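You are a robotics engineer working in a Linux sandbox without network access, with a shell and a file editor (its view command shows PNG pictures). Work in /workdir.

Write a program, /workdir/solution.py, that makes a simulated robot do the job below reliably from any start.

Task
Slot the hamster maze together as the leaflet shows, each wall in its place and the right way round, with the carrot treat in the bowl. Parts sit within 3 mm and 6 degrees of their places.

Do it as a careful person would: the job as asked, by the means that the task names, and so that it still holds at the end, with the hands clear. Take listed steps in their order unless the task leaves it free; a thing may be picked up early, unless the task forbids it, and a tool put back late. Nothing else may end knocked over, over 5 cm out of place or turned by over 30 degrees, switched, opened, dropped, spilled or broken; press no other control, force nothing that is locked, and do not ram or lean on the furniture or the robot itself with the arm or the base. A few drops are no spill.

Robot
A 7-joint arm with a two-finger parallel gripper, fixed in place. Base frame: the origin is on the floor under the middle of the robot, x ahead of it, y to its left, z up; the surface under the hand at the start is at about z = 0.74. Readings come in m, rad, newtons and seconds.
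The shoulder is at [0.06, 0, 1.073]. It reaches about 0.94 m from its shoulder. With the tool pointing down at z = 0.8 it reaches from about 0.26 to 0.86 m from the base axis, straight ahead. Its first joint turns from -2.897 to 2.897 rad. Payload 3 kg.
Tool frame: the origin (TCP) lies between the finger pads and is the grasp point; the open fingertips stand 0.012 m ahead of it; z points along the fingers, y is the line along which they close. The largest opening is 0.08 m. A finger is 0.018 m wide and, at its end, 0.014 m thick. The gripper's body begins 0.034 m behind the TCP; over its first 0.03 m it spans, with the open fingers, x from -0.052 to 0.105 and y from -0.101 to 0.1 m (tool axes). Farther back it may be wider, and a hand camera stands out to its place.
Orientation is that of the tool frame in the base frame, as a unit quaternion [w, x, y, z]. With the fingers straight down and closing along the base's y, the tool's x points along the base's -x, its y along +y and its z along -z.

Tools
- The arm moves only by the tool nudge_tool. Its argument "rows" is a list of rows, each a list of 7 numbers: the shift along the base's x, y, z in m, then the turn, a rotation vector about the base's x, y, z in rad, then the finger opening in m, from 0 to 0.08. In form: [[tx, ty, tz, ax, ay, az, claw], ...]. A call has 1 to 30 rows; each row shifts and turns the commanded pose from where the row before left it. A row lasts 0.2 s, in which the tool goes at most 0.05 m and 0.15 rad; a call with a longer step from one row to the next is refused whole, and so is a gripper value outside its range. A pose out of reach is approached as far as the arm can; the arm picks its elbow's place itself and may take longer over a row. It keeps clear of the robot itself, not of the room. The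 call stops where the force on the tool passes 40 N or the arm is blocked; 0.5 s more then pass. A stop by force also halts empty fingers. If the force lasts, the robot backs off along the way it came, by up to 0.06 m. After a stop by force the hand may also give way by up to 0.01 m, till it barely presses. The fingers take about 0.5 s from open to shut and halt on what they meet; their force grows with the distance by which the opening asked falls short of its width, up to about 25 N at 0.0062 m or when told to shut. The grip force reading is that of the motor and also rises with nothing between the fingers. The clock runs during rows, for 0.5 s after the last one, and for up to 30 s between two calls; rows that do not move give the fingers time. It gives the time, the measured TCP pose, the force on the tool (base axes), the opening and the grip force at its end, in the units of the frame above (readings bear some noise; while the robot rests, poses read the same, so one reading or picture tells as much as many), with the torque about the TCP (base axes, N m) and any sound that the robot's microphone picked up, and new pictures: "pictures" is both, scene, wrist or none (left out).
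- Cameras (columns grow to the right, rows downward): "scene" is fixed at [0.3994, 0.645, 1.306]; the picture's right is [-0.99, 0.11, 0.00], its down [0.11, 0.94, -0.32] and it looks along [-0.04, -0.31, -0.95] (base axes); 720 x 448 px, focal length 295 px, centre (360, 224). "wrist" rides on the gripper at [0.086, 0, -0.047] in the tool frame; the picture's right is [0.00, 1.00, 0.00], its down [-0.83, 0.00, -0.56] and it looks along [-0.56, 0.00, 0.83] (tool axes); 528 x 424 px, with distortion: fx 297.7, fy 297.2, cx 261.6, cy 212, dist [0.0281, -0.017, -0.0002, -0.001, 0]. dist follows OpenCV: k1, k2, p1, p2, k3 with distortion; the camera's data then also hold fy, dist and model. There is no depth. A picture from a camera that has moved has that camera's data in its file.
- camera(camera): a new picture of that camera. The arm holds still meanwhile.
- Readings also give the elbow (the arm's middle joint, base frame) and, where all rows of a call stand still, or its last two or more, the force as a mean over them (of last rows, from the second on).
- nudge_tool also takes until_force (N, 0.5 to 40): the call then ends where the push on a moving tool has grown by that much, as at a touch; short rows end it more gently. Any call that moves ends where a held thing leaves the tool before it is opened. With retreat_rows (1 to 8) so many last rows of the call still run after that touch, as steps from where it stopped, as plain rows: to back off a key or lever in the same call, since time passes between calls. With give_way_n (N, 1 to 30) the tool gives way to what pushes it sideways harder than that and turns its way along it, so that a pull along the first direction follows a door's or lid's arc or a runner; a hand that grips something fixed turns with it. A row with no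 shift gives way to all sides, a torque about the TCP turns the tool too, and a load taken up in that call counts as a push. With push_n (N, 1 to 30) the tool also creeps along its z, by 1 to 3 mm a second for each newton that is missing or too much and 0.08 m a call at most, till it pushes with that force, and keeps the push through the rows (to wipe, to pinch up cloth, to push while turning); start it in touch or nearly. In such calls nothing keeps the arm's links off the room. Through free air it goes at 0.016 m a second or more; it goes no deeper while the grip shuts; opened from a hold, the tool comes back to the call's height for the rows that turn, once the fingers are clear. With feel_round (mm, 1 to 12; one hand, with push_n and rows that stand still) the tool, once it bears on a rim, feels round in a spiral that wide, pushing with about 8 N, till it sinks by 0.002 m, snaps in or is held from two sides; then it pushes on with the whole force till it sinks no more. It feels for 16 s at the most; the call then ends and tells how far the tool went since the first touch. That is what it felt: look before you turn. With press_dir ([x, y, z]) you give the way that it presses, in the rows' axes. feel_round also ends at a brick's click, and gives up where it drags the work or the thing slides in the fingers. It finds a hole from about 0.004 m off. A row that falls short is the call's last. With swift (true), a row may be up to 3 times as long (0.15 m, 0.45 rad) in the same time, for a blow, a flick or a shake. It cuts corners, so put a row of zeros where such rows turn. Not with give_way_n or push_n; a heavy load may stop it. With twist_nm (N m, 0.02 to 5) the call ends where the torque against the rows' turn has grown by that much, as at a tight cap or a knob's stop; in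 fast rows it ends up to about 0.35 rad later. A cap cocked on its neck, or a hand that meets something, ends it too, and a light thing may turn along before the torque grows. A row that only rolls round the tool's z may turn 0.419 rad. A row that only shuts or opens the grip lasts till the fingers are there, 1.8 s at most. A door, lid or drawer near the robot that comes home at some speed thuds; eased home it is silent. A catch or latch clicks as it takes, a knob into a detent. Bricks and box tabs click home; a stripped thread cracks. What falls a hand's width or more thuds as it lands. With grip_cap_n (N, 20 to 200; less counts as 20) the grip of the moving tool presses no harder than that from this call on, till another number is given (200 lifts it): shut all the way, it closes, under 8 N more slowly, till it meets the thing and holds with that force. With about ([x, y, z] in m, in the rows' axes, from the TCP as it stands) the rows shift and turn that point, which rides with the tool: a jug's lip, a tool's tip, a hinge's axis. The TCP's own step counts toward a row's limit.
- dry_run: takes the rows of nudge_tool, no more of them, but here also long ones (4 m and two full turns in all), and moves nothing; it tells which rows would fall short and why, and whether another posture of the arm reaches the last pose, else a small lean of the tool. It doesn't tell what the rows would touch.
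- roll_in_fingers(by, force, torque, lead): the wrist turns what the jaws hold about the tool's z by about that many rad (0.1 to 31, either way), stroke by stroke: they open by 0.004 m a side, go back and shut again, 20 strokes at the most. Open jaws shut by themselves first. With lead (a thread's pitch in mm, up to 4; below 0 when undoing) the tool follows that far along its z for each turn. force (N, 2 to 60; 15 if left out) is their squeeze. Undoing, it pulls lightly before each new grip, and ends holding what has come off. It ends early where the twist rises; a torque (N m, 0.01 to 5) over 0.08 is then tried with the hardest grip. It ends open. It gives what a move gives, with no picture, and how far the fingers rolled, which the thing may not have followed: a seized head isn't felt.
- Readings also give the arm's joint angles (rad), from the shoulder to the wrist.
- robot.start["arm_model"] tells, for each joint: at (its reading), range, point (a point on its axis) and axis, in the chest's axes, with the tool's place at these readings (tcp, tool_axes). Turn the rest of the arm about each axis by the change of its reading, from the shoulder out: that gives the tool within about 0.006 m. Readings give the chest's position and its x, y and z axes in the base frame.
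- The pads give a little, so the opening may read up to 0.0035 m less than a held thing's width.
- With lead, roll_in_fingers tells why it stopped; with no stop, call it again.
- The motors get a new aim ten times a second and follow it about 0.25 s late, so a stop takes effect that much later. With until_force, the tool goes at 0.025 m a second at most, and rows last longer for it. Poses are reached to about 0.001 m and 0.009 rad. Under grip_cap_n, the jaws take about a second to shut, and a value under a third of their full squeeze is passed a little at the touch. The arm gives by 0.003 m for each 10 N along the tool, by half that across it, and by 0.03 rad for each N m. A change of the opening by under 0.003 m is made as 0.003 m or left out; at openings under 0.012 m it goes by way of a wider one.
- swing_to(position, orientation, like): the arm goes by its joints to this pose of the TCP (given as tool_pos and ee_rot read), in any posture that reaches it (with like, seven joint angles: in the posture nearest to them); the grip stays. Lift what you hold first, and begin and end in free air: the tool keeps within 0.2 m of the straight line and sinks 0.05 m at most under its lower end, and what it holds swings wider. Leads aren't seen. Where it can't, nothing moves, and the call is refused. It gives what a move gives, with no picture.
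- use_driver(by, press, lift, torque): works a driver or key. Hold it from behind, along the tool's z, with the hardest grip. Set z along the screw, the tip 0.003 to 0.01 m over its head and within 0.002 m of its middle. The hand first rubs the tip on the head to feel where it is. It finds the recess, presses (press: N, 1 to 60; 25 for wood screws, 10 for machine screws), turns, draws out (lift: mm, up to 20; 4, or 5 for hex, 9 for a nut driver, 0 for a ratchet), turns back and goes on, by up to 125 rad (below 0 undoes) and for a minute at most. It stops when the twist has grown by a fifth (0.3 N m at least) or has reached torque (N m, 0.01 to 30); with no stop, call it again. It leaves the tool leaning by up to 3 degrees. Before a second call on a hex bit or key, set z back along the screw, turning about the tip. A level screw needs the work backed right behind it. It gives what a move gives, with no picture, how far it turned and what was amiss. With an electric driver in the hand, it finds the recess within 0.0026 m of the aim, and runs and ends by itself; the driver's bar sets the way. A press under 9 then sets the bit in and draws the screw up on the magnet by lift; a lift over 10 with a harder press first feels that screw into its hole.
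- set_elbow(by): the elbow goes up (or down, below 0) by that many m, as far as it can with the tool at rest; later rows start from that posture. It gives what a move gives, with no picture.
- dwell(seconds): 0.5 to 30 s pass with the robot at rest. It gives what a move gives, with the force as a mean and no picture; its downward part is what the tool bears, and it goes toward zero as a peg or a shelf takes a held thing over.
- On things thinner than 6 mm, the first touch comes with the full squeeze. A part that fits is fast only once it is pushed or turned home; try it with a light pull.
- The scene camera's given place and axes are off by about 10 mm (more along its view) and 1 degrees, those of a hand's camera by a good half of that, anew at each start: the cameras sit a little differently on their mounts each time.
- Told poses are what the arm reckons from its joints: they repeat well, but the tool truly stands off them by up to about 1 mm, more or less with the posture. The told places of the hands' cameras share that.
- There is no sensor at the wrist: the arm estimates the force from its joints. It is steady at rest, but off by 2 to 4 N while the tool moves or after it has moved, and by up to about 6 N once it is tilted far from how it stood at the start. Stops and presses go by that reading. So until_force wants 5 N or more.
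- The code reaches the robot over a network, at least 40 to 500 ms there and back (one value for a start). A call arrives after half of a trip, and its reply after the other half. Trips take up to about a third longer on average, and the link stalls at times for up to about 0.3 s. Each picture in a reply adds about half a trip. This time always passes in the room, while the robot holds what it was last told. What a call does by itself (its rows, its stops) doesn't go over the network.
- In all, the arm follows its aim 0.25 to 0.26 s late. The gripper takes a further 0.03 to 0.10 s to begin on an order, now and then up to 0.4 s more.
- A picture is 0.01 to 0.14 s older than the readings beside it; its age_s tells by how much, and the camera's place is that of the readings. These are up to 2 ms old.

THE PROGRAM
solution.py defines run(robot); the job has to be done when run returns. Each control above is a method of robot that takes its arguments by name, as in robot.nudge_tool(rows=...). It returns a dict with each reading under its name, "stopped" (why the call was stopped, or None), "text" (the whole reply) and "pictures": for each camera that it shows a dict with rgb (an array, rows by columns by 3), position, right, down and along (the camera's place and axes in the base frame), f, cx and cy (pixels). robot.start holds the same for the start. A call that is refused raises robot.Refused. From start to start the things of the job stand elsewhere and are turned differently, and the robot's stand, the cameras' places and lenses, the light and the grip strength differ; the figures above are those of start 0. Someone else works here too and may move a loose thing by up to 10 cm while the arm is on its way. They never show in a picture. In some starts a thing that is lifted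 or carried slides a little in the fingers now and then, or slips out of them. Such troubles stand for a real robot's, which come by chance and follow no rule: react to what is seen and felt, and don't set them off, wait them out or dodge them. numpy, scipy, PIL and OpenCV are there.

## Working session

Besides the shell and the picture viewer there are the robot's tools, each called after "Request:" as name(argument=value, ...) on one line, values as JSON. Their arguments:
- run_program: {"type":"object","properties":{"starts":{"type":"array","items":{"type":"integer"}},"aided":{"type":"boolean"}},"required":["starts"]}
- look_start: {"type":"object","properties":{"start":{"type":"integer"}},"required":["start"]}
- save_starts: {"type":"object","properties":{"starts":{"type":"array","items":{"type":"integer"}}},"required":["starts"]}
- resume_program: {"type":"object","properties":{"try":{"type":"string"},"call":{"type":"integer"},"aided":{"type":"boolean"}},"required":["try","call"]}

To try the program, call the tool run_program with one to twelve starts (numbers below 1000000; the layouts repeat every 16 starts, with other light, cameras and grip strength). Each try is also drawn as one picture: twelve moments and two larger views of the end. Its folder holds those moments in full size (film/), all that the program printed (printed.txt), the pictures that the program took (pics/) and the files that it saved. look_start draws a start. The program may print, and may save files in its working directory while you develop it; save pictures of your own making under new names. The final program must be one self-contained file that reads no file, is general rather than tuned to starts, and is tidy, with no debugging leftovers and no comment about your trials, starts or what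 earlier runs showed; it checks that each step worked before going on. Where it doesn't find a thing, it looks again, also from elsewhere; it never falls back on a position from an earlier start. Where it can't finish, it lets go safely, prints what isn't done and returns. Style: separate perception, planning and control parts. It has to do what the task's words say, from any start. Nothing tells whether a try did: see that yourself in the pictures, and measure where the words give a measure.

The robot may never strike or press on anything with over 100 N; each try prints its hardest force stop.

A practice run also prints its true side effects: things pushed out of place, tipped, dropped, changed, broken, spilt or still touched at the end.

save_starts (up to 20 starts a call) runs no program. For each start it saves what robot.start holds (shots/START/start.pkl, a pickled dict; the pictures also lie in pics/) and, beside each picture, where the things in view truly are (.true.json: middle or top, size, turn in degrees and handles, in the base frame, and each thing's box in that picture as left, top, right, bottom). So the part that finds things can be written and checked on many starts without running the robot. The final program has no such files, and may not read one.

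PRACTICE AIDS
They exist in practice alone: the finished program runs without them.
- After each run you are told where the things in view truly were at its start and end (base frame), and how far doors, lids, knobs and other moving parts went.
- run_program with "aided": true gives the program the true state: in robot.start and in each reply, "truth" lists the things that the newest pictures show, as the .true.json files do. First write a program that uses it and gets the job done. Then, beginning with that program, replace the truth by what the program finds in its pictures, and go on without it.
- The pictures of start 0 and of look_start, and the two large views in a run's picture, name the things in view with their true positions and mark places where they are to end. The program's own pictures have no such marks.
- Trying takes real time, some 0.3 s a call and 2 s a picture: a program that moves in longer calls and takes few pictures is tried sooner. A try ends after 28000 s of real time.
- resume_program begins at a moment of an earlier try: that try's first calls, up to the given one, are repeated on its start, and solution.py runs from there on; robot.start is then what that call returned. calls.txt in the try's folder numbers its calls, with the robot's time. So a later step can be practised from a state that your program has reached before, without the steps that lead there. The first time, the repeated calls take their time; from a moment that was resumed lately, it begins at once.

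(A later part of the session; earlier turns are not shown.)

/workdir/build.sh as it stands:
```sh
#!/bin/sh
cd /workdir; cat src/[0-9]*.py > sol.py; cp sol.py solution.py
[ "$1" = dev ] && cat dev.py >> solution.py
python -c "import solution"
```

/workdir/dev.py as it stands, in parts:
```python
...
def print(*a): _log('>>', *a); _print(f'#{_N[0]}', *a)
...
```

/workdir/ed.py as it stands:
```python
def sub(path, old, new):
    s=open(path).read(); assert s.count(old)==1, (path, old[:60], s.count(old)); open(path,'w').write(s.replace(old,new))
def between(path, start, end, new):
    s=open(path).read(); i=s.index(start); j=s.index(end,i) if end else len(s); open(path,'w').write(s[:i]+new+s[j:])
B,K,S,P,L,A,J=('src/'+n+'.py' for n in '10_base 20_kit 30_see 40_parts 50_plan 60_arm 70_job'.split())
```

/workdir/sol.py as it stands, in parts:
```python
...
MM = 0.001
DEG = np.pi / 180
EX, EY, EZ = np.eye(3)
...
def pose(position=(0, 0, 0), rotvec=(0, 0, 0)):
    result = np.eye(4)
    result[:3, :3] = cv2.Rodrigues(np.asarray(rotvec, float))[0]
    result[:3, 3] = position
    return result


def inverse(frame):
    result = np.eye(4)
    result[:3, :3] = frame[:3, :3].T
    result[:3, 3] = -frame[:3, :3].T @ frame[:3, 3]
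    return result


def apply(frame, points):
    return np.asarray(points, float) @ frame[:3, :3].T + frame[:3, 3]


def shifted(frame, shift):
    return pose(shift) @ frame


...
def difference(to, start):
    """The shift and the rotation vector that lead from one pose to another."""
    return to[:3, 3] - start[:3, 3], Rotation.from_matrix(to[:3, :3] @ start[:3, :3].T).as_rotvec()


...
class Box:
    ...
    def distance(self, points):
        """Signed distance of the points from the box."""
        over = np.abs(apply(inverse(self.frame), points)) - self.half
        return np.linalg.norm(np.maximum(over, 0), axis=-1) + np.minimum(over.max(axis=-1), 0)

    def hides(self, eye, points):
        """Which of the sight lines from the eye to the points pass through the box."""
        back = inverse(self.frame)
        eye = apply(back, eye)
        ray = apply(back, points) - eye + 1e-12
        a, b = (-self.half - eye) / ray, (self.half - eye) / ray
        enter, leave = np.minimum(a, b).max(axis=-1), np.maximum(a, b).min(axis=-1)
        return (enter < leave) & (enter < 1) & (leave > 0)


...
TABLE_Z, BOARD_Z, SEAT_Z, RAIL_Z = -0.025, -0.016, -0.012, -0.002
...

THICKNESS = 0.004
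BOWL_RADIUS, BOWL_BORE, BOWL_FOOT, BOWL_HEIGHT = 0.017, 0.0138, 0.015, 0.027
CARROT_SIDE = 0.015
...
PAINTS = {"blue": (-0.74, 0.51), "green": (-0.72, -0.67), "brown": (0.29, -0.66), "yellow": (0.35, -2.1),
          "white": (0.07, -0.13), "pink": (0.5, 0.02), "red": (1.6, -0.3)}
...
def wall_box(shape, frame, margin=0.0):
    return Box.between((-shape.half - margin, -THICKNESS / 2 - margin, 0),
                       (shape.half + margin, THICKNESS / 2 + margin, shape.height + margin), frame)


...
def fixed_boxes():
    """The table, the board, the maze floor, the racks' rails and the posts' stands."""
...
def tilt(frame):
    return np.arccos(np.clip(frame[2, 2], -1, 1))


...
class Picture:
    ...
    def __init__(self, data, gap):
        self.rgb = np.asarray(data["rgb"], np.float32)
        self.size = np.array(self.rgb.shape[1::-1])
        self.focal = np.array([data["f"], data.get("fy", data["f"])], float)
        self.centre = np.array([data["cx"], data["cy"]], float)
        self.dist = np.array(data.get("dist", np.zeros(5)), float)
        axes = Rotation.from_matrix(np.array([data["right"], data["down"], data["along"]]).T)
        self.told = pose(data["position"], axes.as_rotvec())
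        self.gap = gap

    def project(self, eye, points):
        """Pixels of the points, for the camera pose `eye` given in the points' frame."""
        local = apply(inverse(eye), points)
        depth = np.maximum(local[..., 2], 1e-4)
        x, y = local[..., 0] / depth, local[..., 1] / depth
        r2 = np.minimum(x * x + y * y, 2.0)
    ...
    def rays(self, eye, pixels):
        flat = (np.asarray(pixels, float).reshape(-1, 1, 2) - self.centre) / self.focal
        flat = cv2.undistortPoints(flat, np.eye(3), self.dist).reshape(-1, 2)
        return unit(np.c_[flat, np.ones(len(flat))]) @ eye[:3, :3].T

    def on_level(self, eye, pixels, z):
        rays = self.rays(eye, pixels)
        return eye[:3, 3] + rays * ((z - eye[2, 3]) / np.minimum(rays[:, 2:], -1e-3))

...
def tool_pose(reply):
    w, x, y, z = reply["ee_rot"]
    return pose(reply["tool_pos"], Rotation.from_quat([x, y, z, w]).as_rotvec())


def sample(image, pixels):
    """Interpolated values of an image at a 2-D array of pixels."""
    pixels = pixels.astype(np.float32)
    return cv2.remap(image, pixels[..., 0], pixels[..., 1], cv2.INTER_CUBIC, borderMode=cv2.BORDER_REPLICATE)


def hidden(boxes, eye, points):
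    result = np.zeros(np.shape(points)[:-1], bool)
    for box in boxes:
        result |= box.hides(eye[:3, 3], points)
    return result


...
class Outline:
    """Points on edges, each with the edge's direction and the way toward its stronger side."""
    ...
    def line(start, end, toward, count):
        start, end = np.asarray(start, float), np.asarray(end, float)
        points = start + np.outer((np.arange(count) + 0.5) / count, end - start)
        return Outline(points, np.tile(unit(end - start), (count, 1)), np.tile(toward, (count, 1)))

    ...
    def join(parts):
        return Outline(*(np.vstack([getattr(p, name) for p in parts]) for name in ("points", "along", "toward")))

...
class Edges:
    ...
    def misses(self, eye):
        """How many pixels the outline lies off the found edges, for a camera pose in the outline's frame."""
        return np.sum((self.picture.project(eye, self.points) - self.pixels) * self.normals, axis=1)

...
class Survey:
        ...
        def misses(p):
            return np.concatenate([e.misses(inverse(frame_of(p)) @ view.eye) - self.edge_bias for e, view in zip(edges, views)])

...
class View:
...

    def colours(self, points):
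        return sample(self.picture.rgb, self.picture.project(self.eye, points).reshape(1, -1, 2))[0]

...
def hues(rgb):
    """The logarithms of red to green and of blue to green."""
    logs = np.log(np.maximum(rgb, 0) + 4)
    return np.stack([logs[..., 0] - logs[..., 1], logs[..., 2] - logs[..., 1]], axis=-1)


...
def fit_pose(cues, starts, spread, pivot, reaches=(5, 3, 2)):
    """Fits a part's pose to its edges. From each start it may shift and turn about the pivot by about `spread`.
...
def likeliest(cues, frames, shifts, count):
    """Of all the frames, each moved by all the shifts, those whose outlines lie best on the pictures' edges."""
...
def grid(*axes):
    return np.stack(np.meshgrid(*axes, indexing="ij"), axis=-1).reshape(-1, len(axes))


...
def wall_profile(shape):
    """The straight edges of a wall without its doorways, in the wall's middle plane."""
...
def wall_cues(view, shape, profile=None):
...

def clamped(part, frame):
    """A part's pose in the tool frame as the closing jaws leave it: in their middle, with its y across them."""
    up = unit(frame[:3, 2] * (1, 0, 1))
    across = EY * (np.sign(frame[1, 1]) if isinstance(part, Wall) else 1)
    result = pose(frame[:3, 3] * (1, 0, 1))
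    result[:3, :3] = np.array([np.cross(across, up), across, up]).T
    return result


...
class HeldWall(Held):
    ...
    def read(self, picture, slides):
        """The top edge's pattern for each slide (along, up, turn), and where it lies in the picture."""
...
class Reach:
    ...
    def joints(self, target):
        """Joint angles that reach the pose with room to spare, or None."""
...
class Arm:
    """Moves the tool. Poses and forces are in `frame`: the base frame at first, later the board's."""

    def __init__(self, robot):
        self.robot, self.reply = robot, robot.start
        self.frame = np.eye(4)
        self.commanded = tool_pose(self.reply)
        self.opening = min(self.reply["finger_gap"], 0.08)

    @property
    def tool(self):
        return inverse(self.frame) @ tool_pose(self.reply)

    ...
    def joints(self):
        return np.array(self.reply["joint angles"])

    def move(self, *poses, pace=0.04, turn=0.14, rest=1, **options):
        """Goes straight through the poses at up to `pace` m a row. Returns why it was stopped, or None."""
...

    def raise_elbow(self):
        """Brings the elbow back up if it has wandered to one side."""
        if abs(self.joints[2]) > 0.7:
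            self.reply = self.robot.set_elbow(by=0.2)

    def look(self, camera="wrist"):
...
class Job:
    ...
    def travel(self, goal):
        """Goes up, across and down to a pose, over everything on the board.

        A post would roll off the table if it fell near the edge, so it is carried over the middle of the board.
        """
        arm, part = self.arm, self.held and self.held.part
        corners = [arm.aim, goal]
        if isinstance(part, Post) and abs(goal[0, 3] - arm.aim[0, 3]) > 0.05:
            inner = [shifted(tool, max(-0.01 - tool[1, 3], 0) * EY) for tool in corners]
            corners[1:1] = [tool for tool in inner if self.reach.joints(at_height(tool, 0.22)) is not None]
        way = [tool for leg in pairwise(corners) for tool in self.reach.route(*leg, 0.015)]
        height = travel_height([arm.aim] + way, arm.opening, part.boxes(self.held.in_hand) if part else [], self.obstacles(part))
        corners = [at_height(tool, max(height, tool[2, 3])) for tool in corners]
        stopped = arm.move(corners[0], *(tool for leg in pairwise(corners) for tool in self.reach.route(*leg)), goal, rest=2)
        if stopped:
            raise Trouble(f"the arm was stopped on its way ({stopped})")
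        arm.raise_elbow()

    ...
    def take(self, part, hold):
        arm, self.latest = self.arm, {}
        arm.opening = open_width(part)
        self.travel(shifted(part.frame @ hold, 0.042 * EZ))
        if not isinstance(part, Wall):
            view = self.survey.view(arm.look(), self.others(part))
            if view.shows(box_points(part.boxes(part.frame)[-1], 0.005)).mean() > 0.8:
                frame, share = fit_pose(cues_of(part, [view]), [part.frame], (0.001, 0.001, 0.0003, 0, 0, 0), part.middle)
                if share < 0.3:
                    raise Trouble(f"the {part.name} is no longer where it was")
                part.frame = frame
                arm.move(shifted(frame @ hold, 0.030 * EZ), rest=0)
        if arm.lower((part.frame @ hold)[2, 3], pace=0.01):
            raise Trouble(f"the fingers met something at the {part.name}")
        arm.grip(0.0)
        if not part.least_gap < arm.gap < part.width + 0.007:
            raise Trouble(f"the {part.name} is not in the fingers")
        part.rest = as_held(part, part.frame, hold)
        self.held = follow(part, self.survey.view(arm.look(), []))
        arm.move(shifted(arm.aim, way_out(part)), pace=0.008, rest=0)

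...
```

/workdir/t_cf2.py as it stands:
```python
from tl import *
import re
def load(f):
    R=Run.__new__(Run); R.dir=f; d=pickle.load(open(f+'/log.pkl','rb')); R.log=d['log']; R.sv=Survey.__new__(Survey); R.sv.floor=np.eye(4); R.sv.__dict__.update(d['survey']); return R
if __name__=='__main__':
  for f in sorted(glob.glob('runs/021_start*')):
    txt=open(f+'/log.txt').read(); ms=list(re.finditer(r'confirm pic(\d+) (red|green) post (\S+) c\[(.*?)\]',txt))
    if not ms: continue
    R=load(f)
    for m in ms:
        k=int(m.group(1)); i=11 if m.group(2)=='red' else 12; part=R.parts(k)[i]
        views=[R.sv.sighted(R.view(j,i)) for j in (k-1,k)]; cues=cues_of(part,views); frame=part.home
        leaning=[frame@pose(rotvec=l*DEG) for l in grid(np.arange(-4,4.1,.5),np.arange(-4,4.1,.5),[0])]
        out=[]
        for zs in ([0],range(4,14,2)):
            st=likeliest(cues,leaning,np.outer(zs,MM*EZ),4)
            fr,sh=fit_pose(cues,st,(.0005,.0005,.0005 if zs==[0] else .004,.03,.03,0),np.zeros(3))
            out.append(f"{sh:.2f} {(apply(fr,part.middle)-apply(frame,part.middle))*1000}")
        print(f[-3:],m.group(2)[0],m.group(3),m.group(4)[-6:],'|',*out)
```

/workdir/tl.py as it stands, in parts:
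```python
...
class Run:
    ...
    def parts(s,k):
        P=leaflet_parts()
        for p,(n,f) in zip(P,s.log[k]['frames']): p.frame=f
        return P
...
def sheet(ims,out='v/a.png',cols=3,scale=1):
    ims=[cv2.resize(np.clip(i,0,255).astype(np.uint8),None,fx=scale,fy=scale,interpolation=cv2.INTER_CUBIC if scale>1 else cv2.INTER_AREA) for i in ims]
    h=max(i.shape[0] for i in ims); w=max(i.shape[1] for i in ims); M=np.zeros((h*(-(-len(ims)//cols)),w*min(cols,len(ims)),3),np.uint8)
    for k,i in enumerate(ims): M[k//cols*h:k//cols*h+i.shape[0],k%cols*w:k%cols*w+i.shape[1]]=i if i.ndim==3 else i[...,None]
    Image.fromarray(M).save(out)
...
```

```bash
cd /workdir && python - <<'EOF'
from ed import *
sub(A,'''        self.commanded = tool_pose(self.reply)

    def press(''','''        self.commanded = shifted(tool_pose(self.reply), -force * self.GIVE * EZ)

    def press(''')
sub(A,'''the base frame at first, later the board's."""
''','''the base frame at first, later the board's."""

    GIVE = 0.0004
''')
sub(A,'''    def raise_elbow(self):
        """Brings the elbow back up if it has wandered to one side."""
        if abs(self.joints[2]) > 0.7:
            self.reply = self.robot.set_elbow(by=0.2)
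''','''    def settle(self):
        """In free air: brings the elbow back up if it has wandered to one side, and the tool to its aim if it has drifted."""
        if abs(self.joints[2]) > 0.7:
            self.reply = self.robot.set_elbow(by=0.2)
        aim, (shift, turn) = self.aim, difference(self.aim, self.tool)
        if np.linalg.norm(shift) > 0.0015 or np.linalg.norm(turn) > 0.7 * DEG:
            self.commanded = tool_pose(self.reply)
            self.move(aim, rest=2)
''')
sub(J,"arm.raise_elbow()","arm.settle()")
sub(J,"if not part.least_gap < arm.gap < part.width + 0.007:","if not part.least_gap < arm.gap < 1.5 * part.width:")
between(B,'    def hides(','' ,'''    def entered(self, eye, points):
        """At what share of its length each sight line from the eye through a point enters the box; infinite if it misses."""
        back = inverse(self.frame)
        eye = apply(back, eye)
        ray = apply(back, points) - eye + 1e-12
        a, b = (-self.half - eye) / ray, (self.half - eye) / ray
        enter, leave = np.minimum(a, b).max(axis=-1), np.maximum(a, b).min(axis=-1)
        return np.where((enter < leave) & (leave > 0), enter, np.inf)


''')
sub(S,"result |= box.hides(eye[:3, 3], points)","result |= box.entered(eye[:3, 3], points) < 1")
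sub(S,'''        self.gap = gap

''','''        self.gap = gap

    @property
    def pixels(self):
        return np.stack(np.meshgrid(*map(np.arange, self.size)), axis=-1)

''')
sub(S,'''    def colours(self, points):''','''    def depths(self):
        """For each pixel, how far off the nearest known thing is."""
        here = self.eye[:3, 3]
        ahead = here + self.picture.rays(self.eye, self.picture.pixels)
        return np.min([box.entered(here, ahead) for box in self.blockers + fixed_boxes()], axis=0).reshape(self.picture.size[::-1])

    def colours(self, points):''')
sub(P,'''def clamped(part, frame):''','''def new_paint(wall, view, before):
    """For each pixel, how much it looks like a wall's paint and unlike the same place in an earlier view (0 to 1)."""
    now, then = (cv2.GaussianBlur(each.picture.rgb, (0, 0), 1.2) for each in (view, before))
    there = before.picture.project(before.eye, view.picture.on_level(view.eye, view.picture.pixels, 0.02))
    change = np.log(now + 10) - np.log(np.maximum(sample(then, there.reshape(*now.shape[:2], 2)), 0) + 10)
    change -= np.median(change, axis=(0, 1))
    change = np.linalg.norm(change - 0.7 * change.mean(axis=2, keepdims=True), axis=2)
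    paint = np.array(PAINTS[wall.colour])
    misfit = np.min([np.linalg.norm(hues(now) - gloss * paint, axis=2) for gloss in (0.55, 0.8, 1.1)], axis=0)
    return np.tanh((change / 0.08) ** 2) * np.exp(-(misfit / (0.2 + 0.15 * np.linalg.norm(paint))) ** 4)


def search_wall(wall, views, before):
    """The rough pose of a wall that has come to a new place since two earlier views.

    Poses are drawn at random, and again and again around those whose card covers the new paint best.
    """
    shape, random = wall.shape, np.random.default_rng(0)
    points = grid(np.linspace(-1, 1, 29) * (shape.half + 0.005), [0], np.linspace(-0.005, shape.height + 0.005, 7))
    doorway = np.any(np.abs(points[:, :1] - np.array(shape.bays)[wall.doors]) < 0.018, axis=1) & (points[:, 2] < shape.door_height)
    card = (wall_box(shape, np.eye(4)).distance(points) < 0) & ~doorway
    paints, depths = [new_paint(wall, *pair) for pair in zip(views, before)], [view.depths() for view in views]

    def scores(middles, turns):
        places = middles[:, None] + np.einsum("nij,mj->nmi", turns.as_matrix(), points - wall.middle)
        total = -np.sum(card & (places[..., 2] < TABLE_Z), axis=1)
        for view, paint, depth in zip(views, paints, depths):
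            column, row = np.moveaxis(np.int32(np.clip(view.picture.project(view.eye, places) + 0.5, 0, view.picture.size - 1)), -1, 0)
            seen = np.linalg.norm(places - view.eye[:3, 3], axis=2) < depth[row, column] + 0.004
            total = total + np.sum(np.where(card, seen * (paint[row, column] - 0.3), -0.7 * paint[row, column]), axis=1)
        return total

    patches = cv2.GaussianBlur(paints[0], (0, 0), 6).ravel() ** 4
    pixels = views[0].picture.pixels.reshape(-1, 2)[random.choice(len(patches), 12000, p=patches / patches.sum())]
    middles = views[0].picture.on_level(views[0].eye, pixels, random.uniform(TABLE_Z, 0.08, (len(pixels), 1)))
    turns = Rotation.from_euler("xz", random.uniform(-np.pi, np.pi, (len(pixels), 2)))
    for spread in 0.7 ** np.arange(9):
        best = np.argsort(-scores(middles, turns))[:int(20 + 280 * spread)]
        middles, turns = middles[np.resize(best, 4000)], turns[np.resize(best, 4000)]
        noise = spread * random.normal(size=(4000, 6)) * (np.arange(4000) >= len(best))[:, None]
        middles, turns = middles + 0.012 * noise[:, :3], turns * Rotation.from_rotvec(noise[:, 3:] * (0.3, 0.08, 0.08))
    return pose(middles[0], turns[0].as_rotvec()) @ pose(-wall.middle)


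def clamped(part, frame):''')
EOF
./build.sh; cat > t_fw.py <<'EOF'
from t_cf2 import *
import sys
def cases(name):
    R=load('runs/'+name); txt=open(R.dir+'/log.txt').read()
    for m in re.finditer(r'DROP (\w+) (\w+) wall call \d+ before (\d+).*?overview pics (\d+).*?(TRUE .*?)\n',txt,re.S):
        b,k=int(m.group(3)),int(m.group(4)); P=R.parts(k)
        i=max(i for i,p in enumerate(P) if p.name==f'{m.group(1)} {m.group(2)} wall' and p.frame is None and R.parts(b)[i].frame is not None)
        yield R,P[i],i,b,k,m.group(5)
def desc(w,f): return f"c{apply(f,w.middle)*1000} yaw {np.arctan2(f[1,0],f[0,0])/DEG:.0f} tilt {tilt(f)/DEG:.0f} pitch {np.arcsin(f[2,0])/DEG:.0f}"
def draw(v,w,f,im=None):
    s=w.shape; c=np.array([(-s.half,0,0),(s.half,0,0),(s.half,0,s.height),(-s.half,0,s.height)])
    im=np.ascontiguousarray(v.picture.rgb if im is None else im).copy(); px=v.picture.project(v.eye,apply(f,c)).round().astype(np.int32)
    cv2.polylines(im,[px],True,(255,0,255),1); cv2.line(im,tuple(px[2]),tuple(px[3]),(0,255,255),1); return im
if __name__=='__main__':
    ims=[]
    for R,w,i,b,k,tr in list(cases(sys.argv[1]))[:7]:
        views=[R.view(j,i) for j in (k,k+1)]; before=[R.view(j,i) for j in (b,b+1)]
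        t=time.time(); f=search_wall(w,views,before); print(w.name,desc(w,f),'|',tr,round(time.time()-t,1))
        ims+=[draw(v,w,f,np.dstack([new_paint(w,v,bb)*255]*3)*.7+.3*v.picture.rgb)[30:330] for v,bb in zip(views,before)]
    sheet(ims,cols=4,scale=.7)
EOF
python t_fw.py 022_start13
```

```text
blue long wall c[-290.27  -51.01    0.17] yaw -1 tilt 103 pitch -1 | TRUE c[-290.1  -51.3   -1.8] yaw -1 tilt 107 z[-16.  13.] 4.3
brown long wall c[-104.81   38.67    9.3 ] yaw 166 tilt 103 pitch -0 | TRUE c[-104.9   40.4    1.3] yaw -12 tilt 90 z[0. 4.] 4.4
green long wall c[-264.12   31.61    7.21] yaw -6 tilt 95 pitch -0 | TRUE c[-267.9   33.6    2.3] yaw -5 tilt 90 z[-2.  9.] 4.3
yellow long wall c[-24.23  24.23   8.9 ] yaw 7 tilt 85 pitch -1 | TRUE c[-25.9  24.3   6.3] yaw 7 tilt 90 z[ 2. 13.] 4.2
white cross wall c[177.53   2.41   0.02] yaw 90 tilt 95 pitch 0 | TRUE c[176.    2.   -0.7] yaw 180 tilt 114 z[-16.  16.] 4.1
red cross wall c[173.3   15.27   1.7 ] yaw -89 tilt 72 pitch -1 | TRUE c[173.   16.    2.3] yaw -0 tilt 67 z[-13.  19.] 4.1
brown cross wall c[353.15   8.72  34.1 ] yaw -90 tilt 5 pitch 1 | TRUE c[242.   10.9  17.3] yaw -1 tilt 14 z[-16.  53.] 4.0
```

View /workdir/v/a.png

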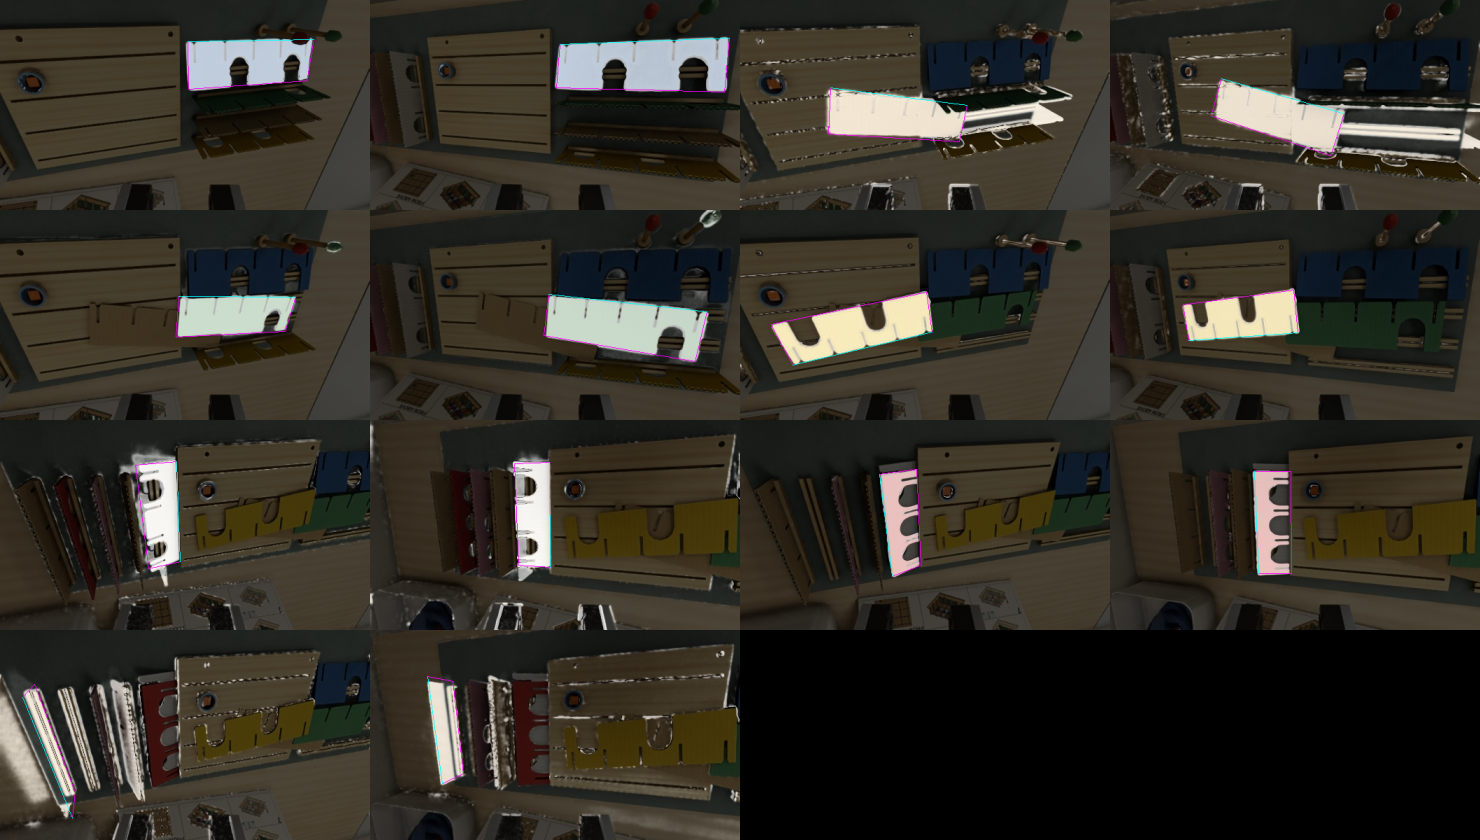

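```bash
cd /workdir && python - <<'EOF'
from ed import *
sub(P,'''    return np.tanh((change / 0.08) ** 2) * np.exp(-(misfit / (0.2 + 0.15 * np.linalg.norm(paint))) ** 4)
''','''    likeness = np.exp(-(misfit / (0.2 + 0.15 * np.linalg.norm(paint))) ** 4)
    left = wall.colour in ("brown", "white") and hidden([wall_box(wall.shape, wall.rest, 0.004)], view.eye, ground)
    return likeness * np.where(np.reshape(left, (-1, 1))[:, 0].reshape(-1, 1) if False else left, 0.35, np.tanh((change / 0.08) ** 2))
''')
between(P,'def new_paint','def search_wall','''def new_paint(wall, view, before):
    """For each pixel, how much it looks like a wall's paint and unlike the same place in an earlier view (0 to 1).

    Where a brown or white wall stood then, a change tells little, as wood and paper look much the same.
    """
    now, then = (cv2.GaussianBlur(each.picture.rgb, (0, 0), 1.2) for each in (view, before))
    ground = view.picture.on_level(view.eye, view.picture.pixels, 0.0).reshape(now.shape)
    change = np.log(now + 10) - np.log(np.maximum(sample(then, before.picture.project(before.eye, ground)), 0) + 10)
    change -= np.median(change, axis=(0, 1))
    change = np.tanh((np.linalg.norm(change - 0.7 * change.mean(axis=2, keepdims=True), axis=2) / 0.08) ** 2)
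    if wall.colour in ("brown", "white"):
        change[hidden([wall_box(wall.shape, wall.rest, 0.004)], view.eye, ground)] = 0.35
    paint = np.array(PAINTS[wall.colour])
    misfit = np.min([np.linalg.norm(hues(now) - gloss * paint, axis=2) for gloss in (0.55, 0.8, 1.1)], axis=0)
    return change * np.exp(-(misfit / (0.2 + 0.15 * np.linalg.norm(paint))) ** 4)


''')
sub(P,'''def clamped(part, frame):''','''def locate_wall(wall, views, rough):
    """A wall near a rough pose, whichever way up and round it is."""
    shape = wall.shape
    feet = np.sort(np.r_[-shape.half, shape.half, np.add.outer(np.array(shape.bays)[wall.doors], (-DOOR_HALF, DOOR_HALF)).ravel()])
    lines = [Outline.line((left + 0.003, 0, 0), (right - 0.003, 0, 0), EZ, round((right - left) / 0.014))
             for left, right in feet.reshape(-1, 2)]
    lines += [Outline.line((x, 0, 0.003), (x, 0, shape.door_height - 0.02), (-1) ** (k + 1) * EX, 3) for k, x in enumerate(feet[1:-1])]
    lines += [Outline.line((bay - 0.005, 0, shape.door_height), (bay + 0.005, 0, shape.door_height), EZ, 3)
              for bay in np.array(shape.bays)[wall.doors]]
    cues = [cue for view in views for cue in wall_cues(view, shape, Outline.join([wall_profile(shape)] + lines))]
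    turns = [Rotation.from_euler("xz", turn, degrees=True).as_rotvec()
             for turn in product(np.add.outer((0, 180), range(-24, 25, 6)).ravel(), (0, 180))]
    frames = [rough @ pose(wall.middle, turn) @ pose(-wall.middle) for turn in turns]
    starts = likeliest(cues, frames, grid(*[np.arange(-6, 7, 3)] * 2, np.arange(-9, 10, 3)) * MM, 8)
    return fit_pose(cues, starts, (0.005, 0.005, 0.005, 0.1, 0.03, 0.03), wall.middle)


def clamped(part, frame):''')
sub(K,"THICKNESS = 0.004\n","THICKNESS, DOOR_HALF = 0.004, 0.02\n")
sub(P,"np.array(shape.bays)[wall.doors]) < 0.018","np.array(shape.bays)[wall.doors]) < DOOR_HALF")
s=open('t_fw.py').read()
s=s[:s.index("        t=time.time()")]+'''        w.rest=R.parts(b)[i].frame
        t=time.time(); f=search_wall(w,views,before); close=[R.view(j,i) for j in (k+2,k+3)]
        g,sh=locate_wall(w,views+close,f)
        print(w.name,desc(w,f),'|',desc(w,g),round(sh,2),'|',tr,round(time.time()-t,1))
        ims+=[draw(v,w,g)[:330] for v in close]
    sheet(ims,cols=4,scale=.7)
'''
open('t_fw.py','w').write(s)
EOF
./build.sh; python t_fw.py 022_start13
```

```text
blue long wall c[-290.01  -50.19    0.84] yaw -2 tilt 102 pitch 1 | c[-290.28  -51.37   -1.38] yaw -1 tilt 108 pitch -0 0.69 | TRUE c[-290.1  -51.3   -1.8] yaw -1 tilt 107 z[-16.  13.] 5.6
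brown long wall c[-99.32  35.72  12.21] yaw -11 tilt 79 pitch -4 | c[-104.49   40.35    4.03] yaw -12 tilt 87 pitch -0 0.68 | TRUE c[-104.9   40.4    1.3] yaw -12 tilt 90 z[0. 4.] 5.6
green long wall c[-264.47   31.34    6.27] yaw -7 tilt 96 pitch 0 | c[-267.56   33.47    3.32] yaw -6 tilt 90 pitch 1 0.69 | TRUE c[-267.9   33.6    2.3] yaw -5 tilt 90 z[-2.  9.] 5.4
yellow long wall c[-24.54  23.48  10.41] yaw 7 tilt 82 pitch -2 | c[-25.61  24.66   8.38] yaw 7 tilt 92 pitch -1 0.68 | TRUE c[-25.9  24.3   6.3] yaw 7 tilt 90 z[ 2. 13.] 5.6
white cross wall c[178.7    1.52  -1.91] yaw -90 tilt 96 pitch -1 | c[175.24   1.91  -0.06] yaw 90 tilt 114 pitch -0 0.65 | TRUE c[176.    2.   -0.7] yaw 180 tilt 114 z[-16.  16.] 5.4
red cross wall c[173.59  15.29   1.56] yaw -89 tilt 71 pitch -1 | c[172.8   16.24   4.25] yaw 90 tilt 64 pitch -0 0.64 | TRUE c[173.   16.    2.3] yaw -0 tilt 67 z[-13.  19.] 5.3
brown cross wall c[232.86   5.86  52.88] yaw -91 tilt 142 pitch -0 | c[239.8    1.97  60.83] yaw 90 tilt 127 pitch 0 0.33 | TRUE c[242.   10.9  17.3] yaw -1 tilt 14 z[-16.  53.] 5.5
```

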